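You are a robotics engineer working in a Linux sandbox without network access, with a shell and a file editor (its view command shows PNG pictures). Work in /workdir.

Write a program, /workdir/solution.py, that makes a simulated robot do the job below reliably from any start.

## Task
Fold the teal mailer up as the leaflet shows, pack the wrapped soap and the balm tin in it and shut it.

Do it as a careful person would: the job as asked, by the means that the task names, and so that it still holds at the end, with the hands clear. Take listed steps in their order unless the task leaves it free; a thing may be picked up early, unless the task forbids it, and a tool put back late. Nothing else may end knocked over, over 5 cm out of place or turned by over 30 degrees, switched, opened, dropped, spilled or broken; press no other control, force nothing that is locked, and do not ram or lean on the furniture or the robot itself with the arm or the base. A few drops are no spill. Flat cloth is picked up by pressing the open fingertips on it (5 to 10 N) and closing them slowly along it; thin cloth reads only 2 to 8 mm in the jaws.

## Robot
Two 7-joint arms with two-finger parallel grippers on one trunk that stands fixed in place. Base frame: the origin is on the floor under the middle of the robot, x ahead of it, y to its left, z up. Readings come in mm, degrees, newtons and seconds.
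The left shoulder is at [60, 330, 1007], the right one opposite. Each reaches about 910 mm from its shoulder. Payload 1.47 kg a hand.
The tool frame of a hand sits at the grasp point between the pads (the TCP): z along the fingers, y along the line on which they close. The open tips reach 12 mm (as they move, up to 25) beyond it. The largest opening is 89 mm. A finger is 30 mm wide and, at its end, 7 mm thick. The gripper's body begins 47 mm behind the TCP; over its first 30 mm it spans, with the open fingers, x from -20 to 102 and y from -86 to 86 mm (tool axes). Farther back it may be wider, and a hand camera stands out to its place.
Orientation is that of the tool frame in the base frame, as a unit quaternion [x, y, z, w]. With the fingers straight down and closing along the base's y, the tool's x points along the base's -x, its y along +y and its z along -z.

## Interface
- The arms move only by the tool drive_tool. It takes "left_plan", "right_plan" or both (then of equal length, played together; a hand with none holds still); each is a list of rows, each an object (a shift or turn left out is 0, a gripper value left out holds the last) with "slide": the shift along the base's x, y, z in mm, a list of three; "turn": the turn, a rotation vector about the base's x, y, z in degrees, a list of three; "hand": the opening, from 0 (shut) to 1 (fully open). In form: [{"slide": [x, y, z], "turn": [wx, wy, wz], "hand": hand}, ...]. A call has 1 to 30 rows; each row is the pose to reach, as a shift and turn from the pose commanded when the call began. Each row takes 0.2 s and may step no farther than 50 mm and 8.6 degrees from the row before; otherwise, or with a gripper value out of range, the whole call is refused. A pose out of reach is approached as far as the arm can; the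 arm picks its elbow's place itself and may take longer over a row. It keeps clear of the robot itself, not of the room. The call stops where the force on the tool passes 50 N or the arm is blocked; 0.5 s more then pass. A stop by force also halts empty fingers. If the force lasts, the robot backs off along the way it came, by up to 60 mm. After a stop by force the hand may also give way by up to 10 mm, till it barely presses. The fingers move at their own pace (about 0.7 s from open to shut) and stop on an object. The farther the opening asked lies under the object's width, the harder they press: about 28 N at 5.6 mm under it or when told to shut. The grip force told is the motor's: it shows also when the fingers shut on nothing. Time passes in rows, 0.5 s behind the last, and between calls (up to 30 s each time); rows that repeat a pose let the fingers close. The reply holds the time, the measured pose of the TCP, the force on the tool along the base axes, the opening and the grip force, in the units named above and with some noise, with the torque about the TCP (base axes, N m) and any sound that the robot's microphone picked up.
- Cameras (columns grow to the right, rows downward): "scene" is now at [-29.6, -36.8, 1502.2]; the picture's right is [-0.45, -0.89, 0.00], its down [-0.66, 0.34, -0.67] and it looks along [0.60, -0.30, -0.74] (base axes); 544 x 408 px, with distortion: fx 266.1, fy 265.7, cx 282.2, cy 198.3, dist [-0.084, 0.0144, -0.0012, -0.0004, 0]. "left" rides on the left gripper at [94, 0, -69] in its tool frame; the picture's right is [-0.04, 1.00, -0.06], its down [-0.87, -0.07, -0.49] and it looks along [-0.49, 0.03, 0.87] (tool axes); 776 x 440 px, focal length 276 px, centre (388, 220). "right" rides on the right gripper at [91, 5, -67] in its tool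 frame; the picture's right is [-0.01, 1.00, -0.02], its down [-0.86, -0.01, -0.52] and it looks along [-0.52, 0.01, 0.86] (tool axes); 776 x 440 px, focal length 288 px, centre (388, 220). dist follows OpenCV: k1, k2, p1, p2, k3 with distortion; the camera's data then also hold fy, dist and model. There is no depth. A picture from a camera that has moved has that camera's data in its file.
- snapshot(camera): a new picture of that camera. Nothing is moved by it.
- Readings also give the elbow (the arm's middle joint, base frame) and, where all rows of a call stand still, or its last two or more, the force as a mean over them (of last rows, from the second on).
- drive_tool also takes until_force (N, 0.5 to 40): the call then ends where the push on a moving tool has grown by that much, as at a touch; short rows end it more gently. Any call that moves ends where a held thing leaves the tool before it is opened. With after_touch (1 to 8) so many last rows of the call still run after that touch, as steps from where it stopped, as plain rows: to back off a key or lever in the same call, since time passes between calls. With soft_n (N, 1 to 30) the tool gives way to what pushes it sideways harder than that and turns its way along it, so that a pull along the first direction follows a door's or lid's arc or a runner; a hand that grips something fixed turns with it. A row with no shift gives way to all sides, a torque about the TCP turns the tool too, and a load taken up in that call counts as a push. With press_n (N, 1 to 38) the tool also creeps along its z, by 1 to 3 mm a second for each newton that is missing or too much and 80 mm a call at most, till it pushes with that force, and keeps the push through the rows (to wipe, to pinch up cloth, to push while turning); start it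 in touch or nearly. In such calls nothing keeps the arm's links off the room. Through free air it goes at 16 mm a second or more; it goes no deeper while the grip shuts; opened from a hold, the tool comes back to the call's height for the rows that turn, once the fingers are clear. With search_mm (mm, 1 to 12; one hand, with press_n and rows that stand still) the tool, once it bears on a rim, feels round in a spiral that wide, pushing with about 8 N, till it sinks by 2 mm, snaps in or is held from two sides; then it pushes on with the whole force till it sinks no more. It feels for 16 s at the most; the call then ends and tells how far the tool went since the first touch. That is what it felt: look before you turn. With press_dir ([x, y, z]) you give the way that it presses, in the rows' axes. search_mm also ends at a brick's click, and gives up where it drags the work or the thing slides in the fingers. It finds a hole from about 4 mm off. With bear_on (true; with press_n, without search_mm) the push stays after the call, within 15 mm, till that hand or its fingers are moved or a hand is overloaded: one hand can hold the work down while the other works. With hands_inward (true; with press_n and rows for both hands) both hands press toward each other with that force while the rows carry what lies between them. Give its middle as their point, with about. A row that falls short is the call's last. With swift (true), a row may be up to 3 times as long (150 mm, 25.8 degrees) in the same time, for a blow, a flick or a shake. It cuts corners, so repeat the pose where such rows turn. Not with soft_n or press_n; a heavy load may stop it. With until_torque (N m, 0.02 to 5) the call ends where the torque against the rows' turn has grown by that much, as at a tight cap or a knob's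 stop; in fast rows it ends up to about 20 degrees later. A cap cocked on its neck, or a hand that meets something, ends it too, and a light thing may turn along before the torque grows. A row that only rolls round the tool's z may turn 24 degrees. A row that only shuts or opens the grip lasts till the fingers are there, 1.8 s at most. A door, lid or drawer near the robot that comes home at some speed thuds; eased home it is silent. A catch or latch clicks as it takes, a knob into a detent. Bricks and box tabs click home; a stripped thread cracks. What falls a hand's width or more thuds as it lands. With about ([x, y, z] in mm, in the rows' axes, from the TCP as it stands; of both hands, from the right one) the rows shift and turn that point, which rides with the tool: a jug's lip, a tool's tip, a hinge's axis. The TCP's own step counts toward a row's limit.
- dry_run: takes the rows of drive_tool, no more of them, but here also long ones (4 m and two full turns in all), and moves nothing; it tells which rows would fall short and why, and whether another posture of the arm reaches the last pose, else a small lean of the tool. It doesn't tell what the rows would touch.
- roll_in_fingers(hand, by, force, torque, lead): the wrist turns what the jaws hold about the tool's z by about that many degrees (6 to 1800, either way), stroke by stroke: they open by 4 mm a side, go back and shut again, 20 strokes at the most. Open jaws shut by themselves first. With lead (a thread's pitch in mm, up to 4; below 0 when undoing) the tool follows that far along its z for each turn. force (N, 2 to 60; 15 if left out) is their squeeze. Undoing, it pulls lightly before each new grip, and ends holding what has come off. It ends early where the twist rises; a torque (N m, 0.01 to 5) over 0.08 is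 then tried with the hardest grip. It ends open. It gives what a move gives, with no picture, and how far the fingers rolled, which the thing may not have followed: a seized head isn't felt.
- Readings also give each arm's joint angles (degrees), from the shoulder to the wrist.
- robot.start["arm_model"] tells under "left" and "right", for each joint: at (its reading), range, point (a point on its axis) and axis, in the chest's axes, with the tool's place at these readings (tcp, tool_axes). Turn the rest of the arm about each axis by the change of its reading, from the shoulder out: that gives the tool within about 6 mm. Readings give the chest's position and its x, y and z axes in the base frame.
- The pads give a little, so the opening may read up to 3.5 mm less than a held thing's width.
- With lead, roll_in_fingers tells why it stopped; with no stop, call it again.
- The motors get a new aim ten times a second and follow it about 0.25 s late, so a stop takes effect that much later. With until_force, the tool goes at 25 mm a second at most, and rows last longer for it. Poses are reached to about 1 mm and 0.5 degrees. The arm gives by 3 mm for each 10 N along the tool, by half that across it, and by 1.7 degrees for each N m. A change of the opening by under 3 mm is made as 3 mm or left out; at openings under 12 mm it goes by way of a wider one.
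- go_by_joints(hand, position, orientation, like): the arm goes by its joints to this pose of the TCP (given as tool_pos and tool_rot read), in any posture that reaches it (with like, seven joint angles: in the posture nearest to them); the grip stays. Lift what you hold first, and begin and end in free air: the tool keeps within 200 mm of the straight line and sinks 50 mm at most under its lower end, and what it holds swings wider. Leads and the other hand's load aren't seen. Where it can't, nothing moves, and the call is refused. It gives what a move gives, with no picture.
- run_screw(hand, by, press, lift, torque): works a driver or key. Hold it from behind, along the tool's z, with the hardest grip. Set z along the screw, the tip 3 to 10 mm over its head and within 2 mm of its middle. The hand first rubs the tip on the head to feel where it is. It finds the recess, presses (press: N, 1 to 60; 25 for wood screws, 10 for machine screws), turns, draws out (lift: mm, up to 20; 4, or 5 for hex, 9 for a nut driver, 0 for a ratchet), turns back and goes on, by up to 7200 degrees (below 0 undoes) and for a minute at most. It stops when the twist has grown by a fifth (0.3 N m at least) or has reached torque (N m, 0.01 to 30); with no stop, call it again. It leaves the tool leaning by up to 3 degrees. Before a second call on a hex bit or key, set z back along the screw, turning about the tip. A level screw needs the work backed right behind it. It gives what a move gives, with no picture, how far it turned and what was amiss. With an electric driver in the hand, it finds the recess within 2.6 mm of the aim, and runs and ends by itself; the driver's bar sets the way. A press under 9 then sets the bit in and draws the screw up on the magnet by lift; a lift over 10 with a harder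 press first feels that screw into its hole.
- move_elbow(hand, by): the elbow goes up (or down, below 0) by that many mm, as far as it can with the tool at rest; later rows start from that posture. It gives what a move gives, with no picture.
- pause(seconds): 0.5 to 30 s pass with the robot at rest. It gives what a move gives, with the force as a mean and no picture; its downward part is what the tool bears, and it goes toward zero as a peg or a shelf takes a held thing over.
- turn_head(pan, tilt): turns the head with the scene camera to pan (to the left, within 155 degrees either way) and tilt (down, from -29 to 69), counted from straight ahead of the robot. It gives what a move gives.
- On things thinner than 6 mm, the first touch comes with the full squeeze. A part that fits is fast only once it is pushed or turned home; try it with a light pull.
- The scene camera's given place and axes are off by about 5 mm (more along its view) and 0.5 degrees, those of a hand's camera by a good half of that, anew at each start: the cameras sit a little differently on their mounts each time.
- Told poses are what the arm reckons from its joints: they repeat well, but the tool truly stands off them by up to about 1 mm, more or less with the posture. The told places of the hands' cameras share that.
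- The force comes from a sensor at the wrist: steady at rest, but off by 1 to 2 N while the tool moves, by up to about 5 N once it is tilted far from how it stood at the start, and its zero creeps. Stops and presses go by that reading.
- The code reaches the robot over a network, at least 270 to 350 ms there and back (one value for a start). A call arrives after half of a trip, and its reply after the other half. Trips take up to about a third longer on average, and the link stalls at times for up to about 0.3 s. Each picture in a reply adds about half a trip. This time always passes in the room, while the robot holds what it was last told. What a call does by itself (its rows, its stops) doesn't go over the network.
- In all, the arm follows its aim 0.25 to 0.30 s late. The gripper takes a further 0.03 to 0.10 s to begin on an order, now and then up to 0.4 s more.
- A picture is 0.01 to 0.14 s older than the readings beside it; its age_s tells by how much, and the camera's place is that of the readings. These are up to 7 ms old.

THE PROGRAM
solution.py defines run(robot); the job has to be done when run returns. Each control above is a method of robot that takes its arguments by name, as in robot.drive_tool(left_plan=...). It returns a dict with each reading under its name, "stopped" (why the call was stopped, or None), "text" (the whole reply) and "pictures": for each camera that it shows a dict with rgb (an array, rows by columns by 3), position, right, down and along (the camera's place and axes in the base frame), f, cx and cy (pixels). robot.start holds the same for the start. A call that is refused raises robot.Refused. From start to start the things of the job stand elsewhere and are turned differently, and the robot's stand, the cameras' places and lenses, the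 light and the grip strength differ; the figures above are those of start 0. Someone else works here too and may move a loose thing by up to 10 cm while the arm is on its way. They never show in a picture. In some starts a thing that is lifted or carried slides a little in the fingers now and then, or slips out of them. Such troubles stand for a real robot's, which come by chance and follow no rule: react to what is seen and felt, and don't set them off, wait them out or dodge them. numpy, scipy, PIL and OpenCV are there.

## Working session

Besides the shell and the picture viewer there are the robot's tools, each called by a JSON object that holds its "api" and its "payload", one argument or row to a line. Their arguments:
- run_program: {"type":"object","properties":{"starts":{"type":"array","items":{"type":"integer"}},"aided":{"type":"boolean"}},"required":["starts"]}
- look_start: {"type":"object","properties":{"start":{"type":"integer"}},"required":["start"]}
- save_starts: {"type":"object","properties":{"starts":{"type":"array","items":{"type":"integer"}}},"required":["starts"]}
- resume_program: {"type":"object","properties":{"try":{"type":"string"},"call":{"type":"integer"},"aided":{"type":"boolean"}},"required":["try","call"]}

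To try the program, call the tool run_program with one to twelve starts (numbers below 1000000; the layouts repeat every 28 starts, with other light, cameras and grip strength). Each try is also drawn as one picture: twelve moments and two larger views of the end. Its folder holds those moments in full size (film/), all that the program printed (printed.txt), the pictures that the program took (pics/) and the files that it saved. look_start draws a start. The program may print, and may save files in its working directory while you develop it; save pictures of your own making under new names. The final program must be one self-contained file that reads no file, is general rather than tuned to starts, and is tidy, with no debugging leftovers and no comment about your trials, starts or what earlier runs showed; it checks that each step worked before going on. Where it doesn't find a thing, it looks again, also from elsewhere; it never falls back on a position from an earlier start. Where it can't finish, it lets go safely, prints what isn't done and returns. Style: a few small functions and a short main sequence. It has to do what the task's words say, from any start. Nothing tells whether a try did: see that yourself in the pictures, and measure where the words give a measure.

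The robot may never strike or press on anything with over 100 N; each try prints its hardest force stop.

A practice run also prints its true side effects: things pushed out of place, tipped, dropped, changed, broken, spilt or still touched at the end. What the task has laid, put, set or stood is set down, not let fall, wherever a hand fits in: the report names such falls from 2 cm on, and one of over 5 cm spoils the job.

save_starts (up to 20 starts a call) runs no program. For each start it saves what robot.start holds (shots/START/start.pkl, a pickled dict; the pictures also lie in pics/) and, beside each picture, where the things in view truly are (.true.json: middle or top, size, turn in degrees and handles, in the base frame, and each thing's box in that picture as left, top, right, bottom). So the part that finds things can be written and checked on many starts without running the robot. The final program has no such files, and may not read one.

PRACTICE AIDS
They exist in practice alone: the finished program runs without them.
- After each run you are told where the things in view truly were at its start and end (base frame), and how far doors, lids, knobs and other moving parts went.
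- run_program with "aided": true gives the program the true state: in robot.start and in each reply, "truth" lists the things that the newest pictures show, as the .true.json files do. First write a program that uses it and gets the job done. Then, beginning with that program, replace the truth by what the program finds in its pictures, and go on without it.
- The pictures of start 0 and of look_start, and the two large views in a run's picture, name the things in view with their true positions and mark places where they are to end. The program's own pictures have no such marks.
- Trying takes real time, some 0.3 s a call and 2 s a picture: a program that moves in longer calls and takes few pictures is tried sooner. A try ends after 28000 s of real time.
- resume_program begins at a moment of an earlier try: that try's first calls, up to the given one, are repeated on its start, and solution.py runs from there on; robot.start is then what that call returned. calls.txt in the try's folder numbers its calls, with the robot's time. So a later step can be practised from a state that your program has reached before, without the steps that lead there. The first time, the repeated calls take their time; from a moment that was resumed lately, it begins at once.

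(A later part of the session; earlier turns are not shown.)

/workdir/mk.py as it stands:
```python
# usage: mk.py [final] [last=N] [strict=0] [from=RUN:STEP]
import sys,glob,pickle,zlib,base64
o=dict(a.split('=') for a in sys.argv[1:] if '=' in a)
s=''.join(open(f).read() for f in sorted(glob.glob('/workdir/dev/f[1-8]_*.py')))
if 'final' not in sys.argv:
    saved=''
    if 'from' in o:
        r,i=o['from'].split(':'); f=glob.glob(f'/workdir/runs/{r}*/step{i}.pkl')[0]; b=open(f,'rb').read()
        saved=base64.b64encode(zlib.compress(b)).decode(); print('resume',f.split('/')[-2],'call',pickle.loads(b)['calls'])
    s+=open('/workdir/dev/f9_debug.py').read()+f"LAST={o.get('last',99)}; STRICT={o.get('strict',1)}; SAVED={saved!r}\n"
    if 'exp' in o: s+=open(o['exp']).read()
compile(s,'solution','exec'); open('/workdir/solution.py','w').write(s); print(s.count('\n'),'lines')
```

```bash
cd /workdir && python3 mk.py strict=0 && wc solution.py && cat dev/f1*.py dev/f4*.py
```

```text
1628 lines
 1628  9225 75536 solution.py
"""Folds the teal mailer, packs the soap and the balm tin in it and shuts it.

Lengths are in mm, angles in degrees. The mailer's own frame has its origin on the table under the
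middle of the floor panel, X along the long side, Y towards the lid and z up. A side, or the hand
that works on it, is RIGHT (+1) or LEFT (-1); moves are written for the right one and mirrored.
"""
import itertools
import re
from collections import namedtuple
from contextlib import suppress
from functools import partial

import cv2
import numpy as np
from scipy import ndimage, sparse
from scipy.sparse.csgraph import dijkstra
from scipy.spatial import cKDTree
from scipy.spatial.transform import Rotation

RIGHT, LEFT = 1, -1
HAND = {RIGHT: 'right', LEFT: 'left'}


class Failed(Exception):
    """A step could not be done."""


def cos(angle):
    return np.cos(np.radians(angle))


def sin(angle):
    return np.sin(np.radians(angle))


def heading(vectors):
    return np.degrees(np.arctan2(vectors[..., 1], vectors[..., 0]))


def wrapped(angle, near=0, period=360):
    return near + (angle - near + period / 2) % period - period / 2


def turn(x, y, z):
    """The matrix of a rotation vector."""
    return cv2.Rodrigues(np.radians([x, y, z]))[0]


def unit(vectors):
    return vectors / (np.linalg.norm(vectors, axis=-1, keepdims=True) + 1e-9)


def grid(xs, ys, z):
    """A table of points at one height: x runs down its rows, y along them."""
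    return np.stack(np.meshgrid(xs, ys, [z], indexing='ij'), -1)[:, :, 0].astype(float)


# ---------------------------------------------------------------- the card

THICK = 3.0
HALF_LENGTH, HALF_WIDTH, WALL, LID, TUCK = 93.0, 56.5, 58.8, 108.7, 53.0


def mirrored(half):
    return half + [(-x, y) for x, y in half[::-1]]


def die_cut():
    """For each panel: its parent, the way out from its crease, the crease's place and its outline."""
    panels = {
        'floor': (None, (0, 1), 0, mirrored([(93, -56.5), (93, 56.5)])),
        'front': ('floor', (0, -1), 56.5, mirrored([(4, -104.5), (9, -108.5), (11, -114.7), (90, -114.7), (90, -56.5)])),
        'back': ('floor', (0, 1), 56.5, mirrored([(90, 56.5), (90, 115.3)])),
        'lid': ('back', (0, 1), 115.3, mirrored([(82, 115.3), (82, 224)])),
        'tuck': ('lid', (0, 1), 224, mirrored([(77, 224), (77, 257), (74.3, 267), (67, 274.3), (57, 277)])),
    }
    for side in HAND:
        for name, parent, crease, outline in [
            ('front ear', 'front', 90, [(90, -60), (141.5, -60), (141.5, -97), (116, -111.5), (90, -112)]),
            ('back ear', 'back', 90, [(90, 60), (141.5, 60), (141.5, 97), (116, 111.5), (90, 112)]),
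            ('outer', 'floor', 93, [(93, -57.5), (151.5, -57.5), (151.5, 57.5), (93, 57.5)]),
            ('top', ('outer', side), 151.5, [(151.5, -55), (158.5, -55), (158.5, 55), (151.5, 55)]),
            ('inner', ('top', side), 158.5, [(158.5, -53), (215, -50), (215, 50), (158.5, 53)]),
            ('wing', 'lid', 82, [(82, 118), (89, 118.7), (99, 123), (111, 133), (121, 146), (132, 164), (132, 200), (82, 216)]),
        ]:
            panels[name, side] = (parent, (side, 0), crease, [(side * x, y) for x, y in outline])
    return panels


PANELS = die_cut()


def panel_chart():
    """A picture of the flat card, two cells to the mm, that holds the number of each panel."""
    chart = np.full((1200, 1200), 255, np.uint8)
    for number, (*_, outline) in enumerate(PANELS.values()):
        cv2.fillPoly(chart, [np.round((np.array(outline) + 300) * 2).astype(np.int32)], number)
    return chart


CHART = panel_chart()


def panel_at(points):
    cells = np.clip((points[..., :2] + 300) * 2 + 0.5, 0, 1199).astype(int)
    return CHART[cells[..., 1], cells[..., 0]]


def rim_samples(spacing=4):
    """Points along the outlines of the panels: the panel, the place, and the way out of the panel."""
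    numbers, points, outward = [], [], []
    for number, (*_, outline) in enumerate(PANELS.values()):
        corners = np.c_[outline, np.zeros(len(outline))]
        for a, b in zip(corners, np.roll(corners, -1, 0)):
            out = unit(np.cross(b - a, (0, 0, 1)))
            out *= -1 if panel_at((a + b) / 2 + 1.5 * out) == number else 1
            count = max(1, round(np.linalg.norm(b - a) / spacing))
            numbers += [number] * count
            points += [a + (b - a) * (i + 0.5) / count for i in range(count)]
            outward += [out] * count
    return np.array(numbers), np.array(points), np.array(outward)


def face_samples(spacing=16):
    """Points spread over the faces of the panels: the panel and the place."""
    line = np.arange(-280, 281, spacing)
    points = grid(line, line, THICK / 2).reshape(-1, 3)
    points = points[panel_at(points) < len(PANELS)]
    return panel_at(points), points


RIM, FACE = rim_samples(), face_samples()


def panel_frames(state):
    """The turns and shifts that take each panel from the flat card to its place in the room."""
    frames = {None: (turn(0, 0, state['yaw']), np.array([state['x'], state['y'], state['z']]))}
    for name, (parent, (out_x, out_y), crease, _) in PANELS.items():
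        angle = state.get(name, 0)
        fold = turn(angle * out_y, -angle * out_x, 0)
        hinge = np.array([out_x * crease, out_y * crease, THICK / 2])
        rotation, shift = frames[parent]
        frames[name] = rotation @ fold, shift + rotation @ (hinge - fold @ hinge)
    return [np.array([frames[name][part] for name in PANELS]) for part in (0, 1)]


def placed(frames, numbers, points):
    return np.einsum('nij,nj->ni', frames[0][numbers], points) + frames[1][numbers]


# ---------------------------------------------------------------- the arms
# A hand's pose is seven numbers: the point between the fingertips (x, y, z), the heading of the
# side that carries the camera, the lean of the hand towards x and towards y, and the opening.

WIDEST = 88.8
OUTWARD, BACKWARD, FORWARD = 0, 90, 270  # where the camera stands, in the mailer's frame
DOWN = [0, 0, -1]


def tip_reach(opening):
    """How far the fingertips reach beyond the TCP."""
    return np.sqrt(55 ** 2 - (opening / 2 - 8.95) ** 2) - 30


def tool_pose(pose):
    axes = turn(-pose[5], pose[4], 0) @ turn(0, 0, pose[3]) @ turn(180, 0, 0)
    return pose[:3] - axes[:, 2] * tip_reach(pose[6]), axes


def raised(pose, by):
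    return pose + (0, 0, by, 0, 0, 0, 0)


def opened(pose, opening):
    return np.r_[pose[:6], opening]


class Chain:
    """The joints of one arm."""

    def __init__(self, start, side):
        model, chest = start['arm_model'][HAND[side]], np.array(start['chest position'])
        self.side, self.rest, self.limits = side, np.array(model['at']), np.array(model['range'])
        self.points, self.axes = chest + model['point'], unit(np.array(model['axis']))
        self.tcp, self.tool_axes = chest + model['tcp'], np.array(model['tool_axes']).T

    def forward(self, joints):
        """The tool's place and axes, and each joint's place and axis."""
        rotation, shift, points, axes = np.eye(3), np.zeros(3), [], []
        for point, axis, angle in zip(self.points, self.axes, joints - self.rest):
            points.append(rotation @ point + shift)
            axes.append(rotation @ axis)
            bend = turn(*axis * angle)
            rotation, shift = rotation @ bend, shift + rotation @ (point - bend @ point)
        return rotation @ self.tcp + shift, rotation @ self.tool_axes, np.array(points), np.array(axes)

    def solve(self, pose):
        """Joint angles for a pose, with the elbow up, and by how much they miss it."""
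        place, tool_axes = tool_pose(pose)
        bearing = heading(place - self.points[0])
        joints = np.array([self.side * bearing, 10, 0, 110, 0, 60, self.side * (bearing - pose[3])])
        for tidying in [0.3] * 30 + [0] * 8:
            tcp, now, points, axes = self.forward(joints)
            miss = np.r_[(place - tcp) / 300, Rotation.from_matrix(tool_axes @ now.T).as_rotvec()]
            slopes = np.vstack([np.cross(axes, tcp - points).T / 300, axes.T])
            change = slopes.T @ np.linalg.solve(slopes @ slopes.T + 1e-3 * np.eye(6), miss)
            twist = np.radians(joints) * (0, 0, 1, 0, 0.3, 0, 0.05)
            change -= tidying * (twist - np.linalg.pinv(slopes) @ slopes @ twist)
            joints = np.clip(joints + np.degrees(change) / max(1, np.abs(change).max() / 0.4),
                             self.limits[:, 0] + (2, 2, 2, 33, 2, 2, 2), self.limits[:, 1] - 2)
        return joints, 300 * np.linalg.norm(miss)

    def at_ease(self, pose):
        """Whether the arm reaches a pose without folding up, swinging its elbow out or twisting its forearm."""
        joints, miss = self.solve(pose)
        return miss < 3 and abs(joints[2]) < 20 and joints[3] < 172 and abs(joints[4]) < 50


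class Hand:
    """One hand: the pose last commanded, what it holds, and its moves."""

    def __init__(self, cell, side):
        self.cell, self.side, self.name = cell, side, HAND[side]
        self.chain = Chain(cell.robot.start, side)
        self.shoulder = self.chain.points[0]
        self.holding = None
        self.pose = np.r_[0, 0, 0, self.bearing(self.read('tool_pos')), 0, 0, self.read('opening')]
        self.sync()

    def read(self, name):
        return np.array(self.cell.reply[f'{self.name}_{name}'], float)

    def bearing(self, point):
        return heading(point - self.shoulder)

    def reach(self, point):
        return np.linalg.norm((point - self.shoulder)[:2])

    def sync(self, turned=True):
        """Takes the measured pose for the commanded one, as after a stop or a press."""
        if turned:
            axes = Rotation.from_quat(self.read('tool_rot')).as_matrix()
            lean = -unit(axes[:2, 2]) * np.degrees(np.arcsin(np.linalg.norm(axes[:2, 2])))
            camera = wrapped(heading(turn(lean[1], -lean[0], 0) @ axes[:, 0]), self.pose[3])
            self.pose = np.r_[self.pose[:3], camera, lean, self.pose[6]]
        self.pose = self.pose + np.r_[self.read('tool_pos') - tool_pose(self.pose)[0], 0, 0, 0, 0]

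    def at(self, x, y, z, camera, lean=(0, 0), opening=0):
        """A pose given in the mailer's frame, as for the right hand."""
        mailer = self.cell.mailer
        axes = turn(0, 0, mailer['yaw']) * (self.side, 1, 1)
        camera = mailer['yaw'] + 90 + self.side * (camera - 90)
        return np.r_[mailer.origin + axes @ (x, y, z), camera, axes[:2, :2] @ lean, opening]

    def tips(self):
        """Where the fingertips are, in the mailer's frame, as for the right hand."""
        along = Rotation.from_quat(self.read('tool_rot')).apply([0, 0, tip_reach(self.read('opening'))])
        return self.cell.mailer.local(self.read('tool_pos') + along) * (self.side, 1, 1)

    def force(self):
        return self.read('ft_force') @ turn(0, 0, self.cell.mailer['yaw']) * (self.side, 1, 1)

    def check_grip(self):
        """Notices when what the fingers held is gone."""
        if self.holding not in (None, 'down') and abs(self.read('opening') - self.pose[6]) < 1.4:
            lost, self.holding = self.holding, None
            self.cell.note_lift(0)
            raise Failed(f'the {self.name} hand has no grip on the {lost}')

    def go(self, *poses, **options):
        return self.cell.drive({self: poses}, **options)

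    def stay(self, rows, **options):
        self.go(*[self.pose] * rows, **options)

    def grip(self, opening):
        self.go(*[opened(self.pose, opening)] * 4)
        return self.read('opening')

    def touch(self, depth, force=3):
        """Goes down gently; tells whether it met something."""
        return self.go(raised(self.pose, -depth), step=1, until_force=force)

    def rise(self, height):
        self.go(raised(self.pose, max(0, self.cell.mailer['z'] + height - self.pose[2])))
        self.sync()

    def travel(self, pose, height):
        """Goes up, over and down to a pose in free air."""
        if self.pose[2] < self.cell.mailer['z'] + height - 5:
            self.rise(height)
        above = raised(pose, max(0, self.cell.mailer['z'] + height - pose[2]))
        self.go(above, above, pose, pose)
        self.sync()

    def swing(self, pose):
        """Goes to a pose by the joints, which also brings the elbow up; the grip stays."""
        pose = opened(pose, self.pose[6])
        place, axes = tool_pose(pose)
        self.cell.reply = self.cell.robot.go_by_joints(
            hand=self.name, position=place.tolist(), orientation=Rotation.from_matrix(axes).as_quat().tolist(),
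            like=self.chain.solve(pose)[0].tolist())
        self.pose = pose
        self.sync()
        if self.cell.reply['stopped']:
            raise Failed(self.cell.reply['stopped'])

    def park(self, camera=None):
        """Goes to wait beside the box, and turns the camera there if asked."""
        pose = self.at(175, -30, 172 - self.cell.lift, camera or 0)
        bearing = self.bearing(pose[:3])
        pose[:3] += turn(0, 0, bearing) @ (max(0, 380 - self.reach(pose[:3])), 0, 0)
        pose[3] = np.clip(pose[3], bearing - 160, bearing + 160)
        self.travel(np.r_[pose[:3], self.pose[3], 0, 0, self.pose[6] if self.holding else 0], 110 - self.cell.lift)
        if camera is not None:
            self.swing(pose)


def rows_along(paths, step):
    """Cuts the hands' paths into rows short enough for drive_tool."""
    rows = [np.array([hand.pose for hand in paths])]
    for poses in zip(*paths.values()):
        start, change = rows[-1], np.array(poses) - rows[-1]
        shifts = np.linalg.norm(change[:, :3], axis=1) / step
        turns = (np.abs(change[:, 3]) + np.linalg.norm(change[:, 4:6], axis=1)) / 8
        count = int(np.ceil(max(1, *shifts, *turns)))
        rows += [start + change * (i + 1) / count for i in range(count)]
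    return np.array(rows[1:])


def plan_for(hand, poses):
    """The rows of drive_tool that take a hand through these poses."""
    start, start_axes = tool_pose(hand.pose)
    plan = []
    for before, pose in zip([hand.pose, *poses], poses):
        place, axes = tool_pose(pose)
        plan.append({'slide': (place - start).tolist(),
                     'turn': Rotation.from_matrix(axes @ start_axes.T).as_rotvec(degrees=True).tolist()})
        if abs(pose[6] - before[6]) > 1e-6:
            plan[-1]['hand'] = float(np.clip(pose[6] / WIDEST, 0, 1))
    return plan


class Cell:
    """The robot together with what it knows of the table and the mailer."""

    def __init__(self, robot):
        self.robot, self.reply = robot, robot.start
        self.mailer, self.table = Mailer(), Table()
        self.hands = {side: Hand(self, side) for side in HAND}
        self.shoulders = {side: hand.shoulder for side, hand in self.hands.items()}
        self.lead = RIGHT  # the side of the hand that is nearer to the work
        self.station = None  # the x, y and yaw at which both hands work best on the box
        self.lift = 0
        self.clicks = 0
        self.curled = set()  # the sides whose inner wall has been tipped over

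    def drive(self, paths, step=30, **options):
        """Takes one hand or both through lists of poses; tells whether a touch ended the move."""
        rows = rows_along(paths, step)
        while len(rows):
            plans = {f'{hand.name}_plan': plan_for(hand, rows[:30, i]) for i, hand in enumerate(paths)}
            self.reply = self.robot.drive_tool(**plans, **options)
            stopped, text = self.reply['stopped'], self.reply['text']
            self.clicks += sum(line.count('click') for line in text.splitlines() if line.startswith('heard'))
            for hand, pose in zip(paths, rows[:30][-1]):
                hand.pose = pose
                if stopped or 'press_n' in options:
                    hand.sync(turned=False)
            for hand in self.hands.values():
                hand.check_grip()
            if not stopped:
                rows = rows[30:]
            elif 'left the tool' in stopped:  # only a flap that the fingers were pushing
                rows = rows[min(len(rows) - 1, int(re.search(r'in row (\d+)', text).group(1))):]
                for hand in paths:
                    hand.pose = hand.pose if hand.holding else opened(hand.pose, hand.read('opening'))
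                rows = rows_along(dict(zip(paths, rows.swapaxes(0, 1))), step)
            elif 'until_force' in options and 'blocked' not in stopped:
                return True
            else:
                raise Failed(stopped)
        return False

    def note_lift(self, height):
        """Notes that the box is now at this height above the table."""
        self.mailer.state['z'] += height - self.lift
        self.lift = height

    def wait(self, seconds):
        self.reply = self.robot.pause(seconds=seconds)

    def view(self, camera):
        return View(camera, self.robot.snapshot(camera=camera)['pictures'][camera])

    def look(self, *creases):
        """Finds the mailer again. Each crease comes with the angles that it may have by now."""
        mailer = self.mailer
        views = [self.view('scene')] + [self.view(hand.name) for hand in self.hands.values() if hand.holding != 'down']
        for name, angles in creases:
            mailer.expect(name, angles[0], 8)
        for name, angles in creases:
            mailer.gauge(views, name, angles)
        for name in PANELS:
            if name != 'floor' and mailer.doubt(name) > 0.02:
                mailer.expect(name, mailer[name], max(3, mailer.doubt(name)))
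        for name, doubt in (('x', 10), ('y', 10), ('yaw', 4)):
            mailer.expect(name, mailer[name], doubt)
        before = dict(mailer.state), mailer.spread.copy()
        if not mailer.fit(views):
            mailer.state, mailer.spread = before
            mailer.search(views, mailer['yaw'] + np.arange(-48, 49, 12))
            if not mailer.fit(views):
                raise Failed('the mailer is not where or how it should be')
        return views
```

```bash
cd /workdir && cat dev/f5*.py
```

```text
# ---------------------------------------------------------------- laying the flat card ready

def standby_pose(hand, from_wall=150):
    """A place above the hand's side of the flat card, from which its camera looks down on it."""
    mailer, table = hand.cell.mailer, hand.cell.table
    point = mailer.origin + turn(0, 0, mailer['yaw']) @ PIVOT + table.axes @ (0, -240 * hand.side, 170)
    point += table.axes[:, 1] * max(0, from_wall - table.inside(point)[1])
    point += table.axes[:, 0] * (np.clip(hand.reach(point), 450, 590) - hand.reach(point))
    return np.r_[point, hand.bearing(point), 0, 0, 0]


def look_at_table(cell):
    views = cell.look()
    cell.table.survey(views, cell.mailer)
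    cell.table.spot_goods(views, cell.mailer)


def find_card(cell):
    """Finds the flat card, turning the head if need be, and maps the table around it."""
    views = [View(camera, picture) for camera, picture in cell.robot.start['pictures'].items()]
    for pan in (0, -40, 40, None):
        cell.mailer = Mailer()
        cell.mailer.search(views, np.arange(-270, 90, 12))
        if cell.mailer.fit(views):
            cell.table.survey(views, cell.mailer)
            cell.table.spot_goods(views, cell.mailer)
            return True
        if pan is not None:
            cell.robot.turn_head(pan=pan, tilt=52)
            views = [cell.view(camera) for camera in ('scene', 'left', 'right')]
    return False


def calibrate(cell):
    """Looks again with both hands turned round and feels the card, which tells the cameras' errors."""
    left, right = cell.hands[LEFT], cell.hands[RIGHT]
    away = cell.table.axes[:, 1] * max(0, 220 - cell.table.inside(right.pose[:3])[1])
    unwind = np.clip(right.bearing(right.pose[:3]) - right.pose[3], -30, 30)
    cell.drive({left: [opened(left.pose, 0)], right: [opened(right.pose + np.r_[away, unwind, 0, 0, 0], 0)]})
    left.swing(standby_pose(left))
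    right.swing(standby_pose(right, from_wall=260))
    look_at_table(cell)
    hand = cell.hands[int(leading_side(cell.mailer.origin))]
    cell.hands[-hand.side].travel(standby_pose(cell.hands[-hand.side]), 170)
    hand.travel(np.r_[cell.mailer.origin + (0, 0, 18), hand.bearing(cell.mailer.origin), 0, 0, 0], 100)
    felt = hand.touch(32)
    if felt:
        hand.stay(4, press_n=3, press_dir=DOWN)
        cell.mailer.measure('z', cell.mailer['z'] + hand.tips()[2] - THICK, 0.3)
    hand.travel(standby_pose(hand), 100)
    look_at_table(cell)
    return felt


def slide_poses(hand, way):
    """The poses of a hand whose open fingertips ride on the side flap on its own side of the card."""
    flap = hand.side * np.sign(-sin(way[len(way) // 2, 2]) or 1)
    points = np.c_[way[:, :2] + 122 * flap * np.c_[cos(way[:, 2]), sin(way[:, 2])], [hand.cell.mailer['z']] * len(way)]
    middle = len(way) // 2
    cameras = way[:, 2] - way[middle, 2] + wrapped(way[middle, 2], hand.bearing(points[middle]) + 20 * hand.side, 180)
    return np.c_[points, cameras, [(0, 0, WIDEST)] * len(way)]


def slide_stroke(cell, way):
    hand = min(cell.hands.values(), key=lambda hand: max(abs(hand.reach(pose[:3]) - 500) for pose in slide_poses(hand, way)))
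    poses = slide_poses(hand, way)
    cell.hands[-hand.side].travel(standby_pose(cell.hands[-hand.side]), 170)
    hand.travel(np.r_[raised(poses[0], 110)[:3], hand.pose[3:6], WIDEST], 110)
    hand.swing(raised(poses[0], 110))
    hand.travel(raised(poses[0], 10), 10)
    hand.touch(14)
    hand.stay(4, press_n=14, press_dir=DOWN, bear_on=True)
    hand.go(*(hand.pose + poses - poses[0]), press_n=14, press_dir=DOWN, bear_on=True)
    hand.rise(110)
    cell.mailer.state.update(zip(('x', 'y', 'yaw'), way[-1]))
    hand.swing(np.r_[hand.pose[:3], hand.bearing(hand.pose[:3]), 0, 0, 0])
    hand.travel(standby_pose(hand), 110)


def lay_ready(cell):
    """Slides the flat card, stroke by stroke, to where both hands can work on it."""
    for _ in range(10):
        way = plan_slide(cell.table, cell.mailer, cell.shoulders)
        if np.linalg.norm(way[-1, :2] - way[0, :2]) < 13 and abs(way[-1, 2] - way[0, 2]) < 5:
            cell.lead = int(leading_side(cell.mailer.origin))
            farther = np.clip(510 - cell.hands[cell.lead].reach(cell.mailer.origin), 0, 100)
            place = cell.mailer.origin + turn(0, 0, cell.mailer['yaw']) @ (0, farther, 0)
            cell.station = (*place[:2], facing_yaw(place, cell.shoulders))
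            return True
        slide_stroke(cell, ndimage.uniform_filter1d(np.r_[way[:1], way[:20], way[:20][-1:]], 3, 0, mode='nearest'))
        cell.table.spot_goods(cell.look(), cell.mailer)
    return False


# ---------------------------------------------------------------- holding the work

def hold_down(hand, x, y, camera, lean):
    """Pins the card to the table with the shut fingers."""
    hand.park(camera)
    hand.travel(hand.at(x, y, 18, camera, lean), 100)
    if not hand.touch(22):
        raise Failed('no card under the holding hand')
    hand.holding = 'down'
    hand.stay(10, press_n=32, press_dir=DOWN, bear_on=True, soft_n=2)
    hand.stay(3, press_n=32, press_dir=DOWN, bear_on=True)


def hold_ears(hand):
    """Pinches the tips of the two ears on its side."""
    def at(x, z, opening):
        return hand.at(x, 1 - (z - 20) * sin(5), z, FORWARD, (0, -5), opening)

    hand.travel(at(97, 70, 21), 110)
    hand.go(at(97, 26, 21), at(94, 26, 17), *[at(91, 26, 12)] * 2, at(90, 20, 12), *[at(90, 20, 0)] * 4, step=6)
    hand.holding = 'ears'
    if not 1.5 < hand.read('opening') < 6:
        fold_ears(hand.cell, hand.side, aloft=False)
        raise Failed('the ears had to be turned in again')


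def hold_upright(hand):
    """Sets a fingertip on each ear and draws them in, down and together, so that both walls stand upright."""
    def at(x, z, opening):
        return hand.at(x, -1, z, OUTWARD, opening=opening)

    hand.travel(at(99, 66, 50), 120)
    if not hand.touch(16):
        raise Failed('no ears under the holding hand')
    hand.go(at(98, 56, 50), at(92, 54, 46), at(90, 50, 37), at(90, 44, 24), *[at(90, 39, 13)] * 2, step=1.2)
    hand.holding = 'down'
    if not 41 < hand.tips()[2] < 52:
        raise Failed('the walls do not come upright')
    hand.go(at(90, 45, 21), step=1.2)


def rock_walls(hand, rise=0):
    """Rocks the walls that a hand holds upright, so that the top of a side wall drops in between them."""
    if hand.holding == 'down':
        pose, sway = raised(hand.pose, rise), hand.at(0, 2.5, 0, 0) - hand.at(0, 0, 0, 0)
        hand.go(pose + sway, pose - sway, hand.pose, step=0.6)


def hold_wall(hand, y, z):
    """Grips the finished side wall."""
    def at(height, opening):
        return hand.at(89.5, y - (height - z) * sin(8), height, FORWARD, (0, -8), opening)

    hand.park(FORWARD)
    hand.travel(at(80, 30), 100)
    hand.go(at(z, 30), step=6, until_force=8)
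    hand.holding = 'wall'
    if not 6 < hand.grip(0) < 14:
        raise Failed('the side wall is not between the fingers')
    square_up(hand.cell)


def square_up(cell):
    """Brings the box, which one hand grips, to its station; the other hand keeps beside it."""
    mailer, (x, y, yaw) = cell.mailer, cell.station
    shift, angle = np.array([x, y, mailer['z']]) - mailer.origin, yaw - mailer['yaw']
    spin = turn(0, 0, angle)

    def along(pose):
        return np.r_[mailer.origin + shift + spin @ (pose[:3] - mailer.origin), pose[3] + angle, spin[:2, :2] @ pose[4:6], pose[6]]

    if np.linalg.norm(shift) > 15 or abs(angle) > 3:
        cell.drive({hand: [along(hand.pose)] for hand in cell.hands.values()}, step=6)
        mailer.state.update(x=x, y=y, yaw=yaw)


def let_go(hand):
    """Ends whatever hold the hand has, with the work standing on the table, and withdraws."""
    if hand.holding in ('ears', 'wall'):
        if hand.cell.lift:
            hand.go(raised(hand.pose, -hand.cell.lift), step=3, until_force=8)
            hand.cell.note_lift(0)
        hand.holding = None
        hand.grip(22)
    elif hand.holding in (SOAP, TIN):
        hand.holding = None
        if hand.read('opening') > hand.pose[6] + 3:
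            hand.go(raised(hand.pose, 3 - hand.tips()[2]), step=2, until_force=4)
        hand.grip(hand.read('opening') + 10)
    hand.holding = None
    hand.park()


# ---------------------------------------------------------------- folding the tray

class Flap:
    """Pushes the front (end=-1) or back (end=1) wall round its crease, with the fingers' narrow sides."""

    def __init__(self, hand, end, x, lean=15, opening=0):
        self.hand, self.end, self.x, self.lean, self.opening = hand, end, x, lean, opening
        self.length, self.camera = (153, 72) if end > 0 else (58.2, FORWARD)

    def at(self, out, z, twist=-4, leaning=1):
        return self.hand.at(self.x, self.end * (HALF_WIDTH + 15 + out), z, self.camera + self.end * twist,
                            (self.lean * leaning, 0), self.opening)

    def pushing(self, angle, overlap, preload=0):
        """The fingertips reach by overlap past the flap's edge, and are aimed by preload into it."""
        if angle <= 90:
            out, z = self.length * cos(angle), self.length * sin(angle) - overlap
        else:
            out, z = (self.length - overlap) * cos(angle), (self.length - overlap) * sin(angle)
        return self.at(out + THICK / 2 * sin(angle) - preload, z + THICK / 2 * (1 - cos(angle)))

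    def swing(self, start, end, overlap):
        self.hand.go(*[self.pushing(angle, overlap, 2) for angle in np.arange(end, start - 1, -3)[::-1]])

    def pry(self, force, angle):
        """Raises the flat flap. One finger presses on its edge and lifts it a little by friction;
        the other, which has stayed on the table, then takes it over."""
        hand, inward = self.hand, self.at(0, 0) - self.at(1, 0)
        hand.travel(self.at(self.length + 9, 6, 4, 0), 6)
        hand.touch(12, force=2)
        hand.go(hand.pose, hand.pose + inward * (8 + 0.4 * force), step=1, press_n=3, press_dir=DOWN, bear_on=True)
        lift = [self.at(self.length, 6 * share, 4, share) for share in np.linspace(0, 1, 10)]
        change = [self.at(self.length, 6, twist) for twist in range(4, -5, -2)]
        push = [self.pushing(np.degrees(np.arcsin(z / self.length)), z / 22, np.interp(z, (15, 45), (0, -2)))
                for z in np.linspace(8, self.length * sin(angle), 30)]
        for poses in (lift, change, push):
            missing = force - self.end * hand.force()[1]
            hand.go(*(hand.pose + inward * np.clip(0.5 * missing, 0, 3) + poses - poses[0]))
        hand.cell.wait(3)
        hand.go(*[self.pushing(a, 10, -8) for a in np.linspace(angle, 20, 4)], self.at(self.length + 12, 10), step=25)
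        hand.sync()


def fold_front(cell, lead):
    holder, worker = cell.hands[lead], cell.hands[-lead]
    worker.park(FORWARD)
    hold_down(holder, 35, 0, BACKWARD, (22, 12))
    cell.look()
    flap = Flap(worker, -1, 22, lean=0)
    worker.travel(flap.at(72, 6), 90)
    if cell.mailer['front'] < 15:
        Flap(worker, -1, -33, opening=22).pry(11, 55)
    worker.go(flap.at(70, 6))
    flap.swing(15, 90, 8)
    flap.swing(93, 140, 12)
    cell.wait(8)
    worker.go(flap.at(3, 50), flap.at(45, 50), step=10)
    worker.park()
    let_go(holder)
    cell.look(('front', (82, 60, 35, 5)))
    return cell.mailer['front'] > 70


def raise_back(cell, lead):
    """Lifts the back wall with the lid on it half way, by the far edge of a wing."""
    holder, worker = cell.hands[-lead], cell.hands[lead]
    worker.park(75)
    hold_down(holder, 15, 15, 255, (15, -10))
    cell.look()
    flap = Flap(worker, 1, 104)
    worker.go(worker.at(170, 225, 90, 75), flap.at(165, 40), flap.at(165, 6))
    if cell.mailer['back'] < 8:
        Flap(worker, 1, 104, opening=22).pry(7, 45)
    flap.swing(10, 88, 16)
    cell.wait(3)
    worker.go(*[flap.pushing(a, 16) for a in range(80, 39, -10)], worker.at(190, 220, 110, 75), step=25)
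    worker.park()
    cell.look(('back', (40, 20, 5, 60, 80)), ('lid', (4,)))
    let_go(holder)
    return cell.mailer['back'] > 25


def fold_back(cell, lead):
    holder, worker = cell.hands[-lead], cell.hands[lead]
    worker.park(75)
    hold_down(holder, 185, 0, 240, (12, -4))
    cell.look()
    flap = Flap(worker, 1, 104)
    worker.go(worker.at(190, 215, 80, 75), flap.at(160, 50))
    worker.sync()
    flap.swing(36, 145, 32)
    cell.wait(8)
    worker.go(*[flap.pushing(a, 32) for a in range(140, 59, -10)], worker.at(190, 140, 110, 75), step=25)
    worker.park()
    cell.look(('back', (81, 60, 38)))
    return cell.mailer['back'] > 70


def fold_ear(hand, end):
    """Pushes the back (end=1) or front (end=-1) ear well past square, so that it stays turned in."""
    camera, lean = (-15, (28, -26)) if end > 0 else (OUTWARD, (15, 0))

    def at(x, y, z=30):
        return hand.at(x, end * y, z, camera, lean)

    hand.go(at(150, 88, 64), at(144, 88, 45), at(136, 88))
    hand.sync()
    hand.go(at(136, 70), at(133, 52), at(121, 37), at(105, 26), step=7)
    hand.go(at(88, 23), at(80, 26), at(75, 29), step=4)
    hand.cell.wait(5)
    hand.go(at(95, 15), at(130, 10, 36), hand.at(160, 0, 75, OUTWARD, (15, 0)), step=20)


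def hold_aloft(cell, side):
    """Lifts the box by the ears of one side."""
    holder = cell.hands[side]
    if holder.holding != 'ears':
        clear_hands(cell)
        holder.park(FORWARD)
        cell.look()
        hold_ears(holder)
        holder.go(raised(holder.pose, 47), step=6)
        cell.note_lift(47)
        square_up(cell)


def fold_ears(cell, side, aloft):
    holder, worker = cell.hands[-side], cell.hands[side]
    if aloft:
        hold_aloft(cell, -side)
    else:
        clear_hands(cell)
        cell.look()
        hold_down(holder, 55, -8, OUTWARD, (10, -4))
    worker.park(OUTWARD)
    cell.look()
    fold_ear(worker, 1)
    fold_ear(worker, -1)
    ears = [('back ear', side), ('front ear', side)]
    cell.look(*[(ear, (80, 45, 5)) for ear in ears])
    worker.park()
    return min(cell.mailer[ear] for ear in ears) > 60


def raise_side(cell, side):
    """Bends the outer wall up; the box is held aloft so that a finger gets under the flap."""
    worker = cell.hands[side]
    hold_aloft(cell, -side)
    worker.park(255)
    cell.look()

    def at(angle, radius):
        return worker.at(HALF_LENGTH + 15 + radius * cos(angle), -8, radius * sin(angle) - 17, 250)

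    worker.travel(at(0, 135), 75)
    worker.go(at(0, 119), step=2)
    worker.go(*[at(a, 118) for a in range(2, 107, 2)])
    cell.wait(6)
    worker.go(*[at(a, 125) for a in range(100, 39, -10)], at(45, 158), step=25)
    worker.park()
    cell.look((('outer', side), (49, 25, 0)), (('top', side), (17,)), (('inner', side), (1,)))
    return cell.mailer['outer', side] > 35


def at_side_wall(hand, x, z, opening):
    return hand.at(x, -8 - z * sin(4), z, FORWARD - max(0, x - 125) / 8, (0, -4), opening)


def stand_outer_wall(hand):
    """Pushes the outer wall upright with the back of a finger: by the flap's edge, or by the bend if it is curled."""
    length, overlap, opening = (60, 6, 45) if hand.side in hand.cell.curled else (121, 15, 0)
    first = np.clip(hand.cell.mailer['outer', hand.side] - 8, 15, 35)
    arc = [(HALF_LENGTH + max(14, opening / 2 + 9) + length * cos(a), length * sin(a) - overlap) for a in np.linspace(first, 85, 14)]
    hand.go(*[at_side_wall(hand, arc[0][0] + 36, z, opening) for z in (140, arc[0][1] + 6)])
    hand.sync()
    hand.go(*[at_side_wall(hand, x, z, opening) for x, z in arc], step=8)


def roll_inner_wall(hand, holder):
    """Tips the inner wall over the ears with the same finger, then pinches it down against them."""
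    at = partial(at_side_wall, hand)

    def on_inner_wall(angle):
        top = min(90, 0.65 * angle)
        return (HALF_LENGTH - 7 * sin(top) - 38 * sin(angle) + THICK / 2 * cos(angle),
                61 + 7 * cos(top) + 38 * cos(angle) + THICK / 2 * sin(angle))

    if hand.side in hand.cell.curled:
        hand.go(*[at(x + 29, z, 45) for x, z in ((92, 59), (87, 62), (78, 61), (60, 58))], step=2)
    else:
        hand.go(*[at(125, 106, 45)] * 3, *[at(x + 29, z, 45) for x, z in map(on_inner_wall, range(0, 91, 15))], step=5)
    hand.cell.curled.add(hand.side)
    closing = [at((x + 97) / 2, z, 97 - x) for x, z in map(on_inner_wall, range(105, 151, 15))]
    hand.go(*closing[:2], step=4)
    rock_walls(holder)
    hand.go(*closing[2:], step=4)
    if hand.force()[2] < 9:
        hand.go(at(82, 10, 31), at(84, 10, 24), at(86, 10, 17), at(88, 10, 10), *[at(89, 10, 0)] * 3, step=3)
    if not 7 < hand.read('opening') < 14:
        hand.grip(hand.read('opening') + 25)
        raise Failed('the inner wall does not lie against the ears')
    hand.go(*[at(89.5, 12, 12.5)] * 3)
    rock_walls(holder)
    hand.go(*[at(89.5, 12, 26)] * 3, at(89.5, 75, 26))
    hand.go(*[at(87, 75, 0)] * 3, at(87, 70, 0))


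def lock_side(cell, side, other_done):
    """Rolls the inner wall in and presses on its top till the tabs click into the floor."""
    holder, worker = cell.hands[-side], cell.hands[side]
    clear_hands(cell)
    holder.park(FORWARD if other_done else OUTWARD)
    worker.park(FORWARD)
    if side in cell.curled:
        for panel, angle in (('top', 52), ('inner', 61)):
            cell.mailer.expect((panel, side), angle, 8)
    cell.look((('outer', side), (50, 30, 90)))
    if other_done:
        hold_wall(holder, -8, 25)
    else:
        hold_upright(holder)
    cell.look((('outer', side), (45, 25, 90)))
    stand_outer_wall(worker)
    cell.clicks = 0
    roll_inner_wall(worker, holder)
    if worker.touch(14):
        worker.stay(6, press_n=5, press_dir=DOWN, bear_on=True)
        for rise in (0, -3, 2):
            if cell.clicks < 2:
                rock_walls(holder, rise)
        worker.stay(6, press_n=16, press_dir=DOWN)
    worker.park()
    if cell.clicks < 2:
        return False
    for panel in ('front', 'back', *[(name, side) for name in ('front ear', 'back ear', 'outer', 'top', 'inner')]):
        cell.mailer.expect(panel, 90, 0.01)
    return True
```

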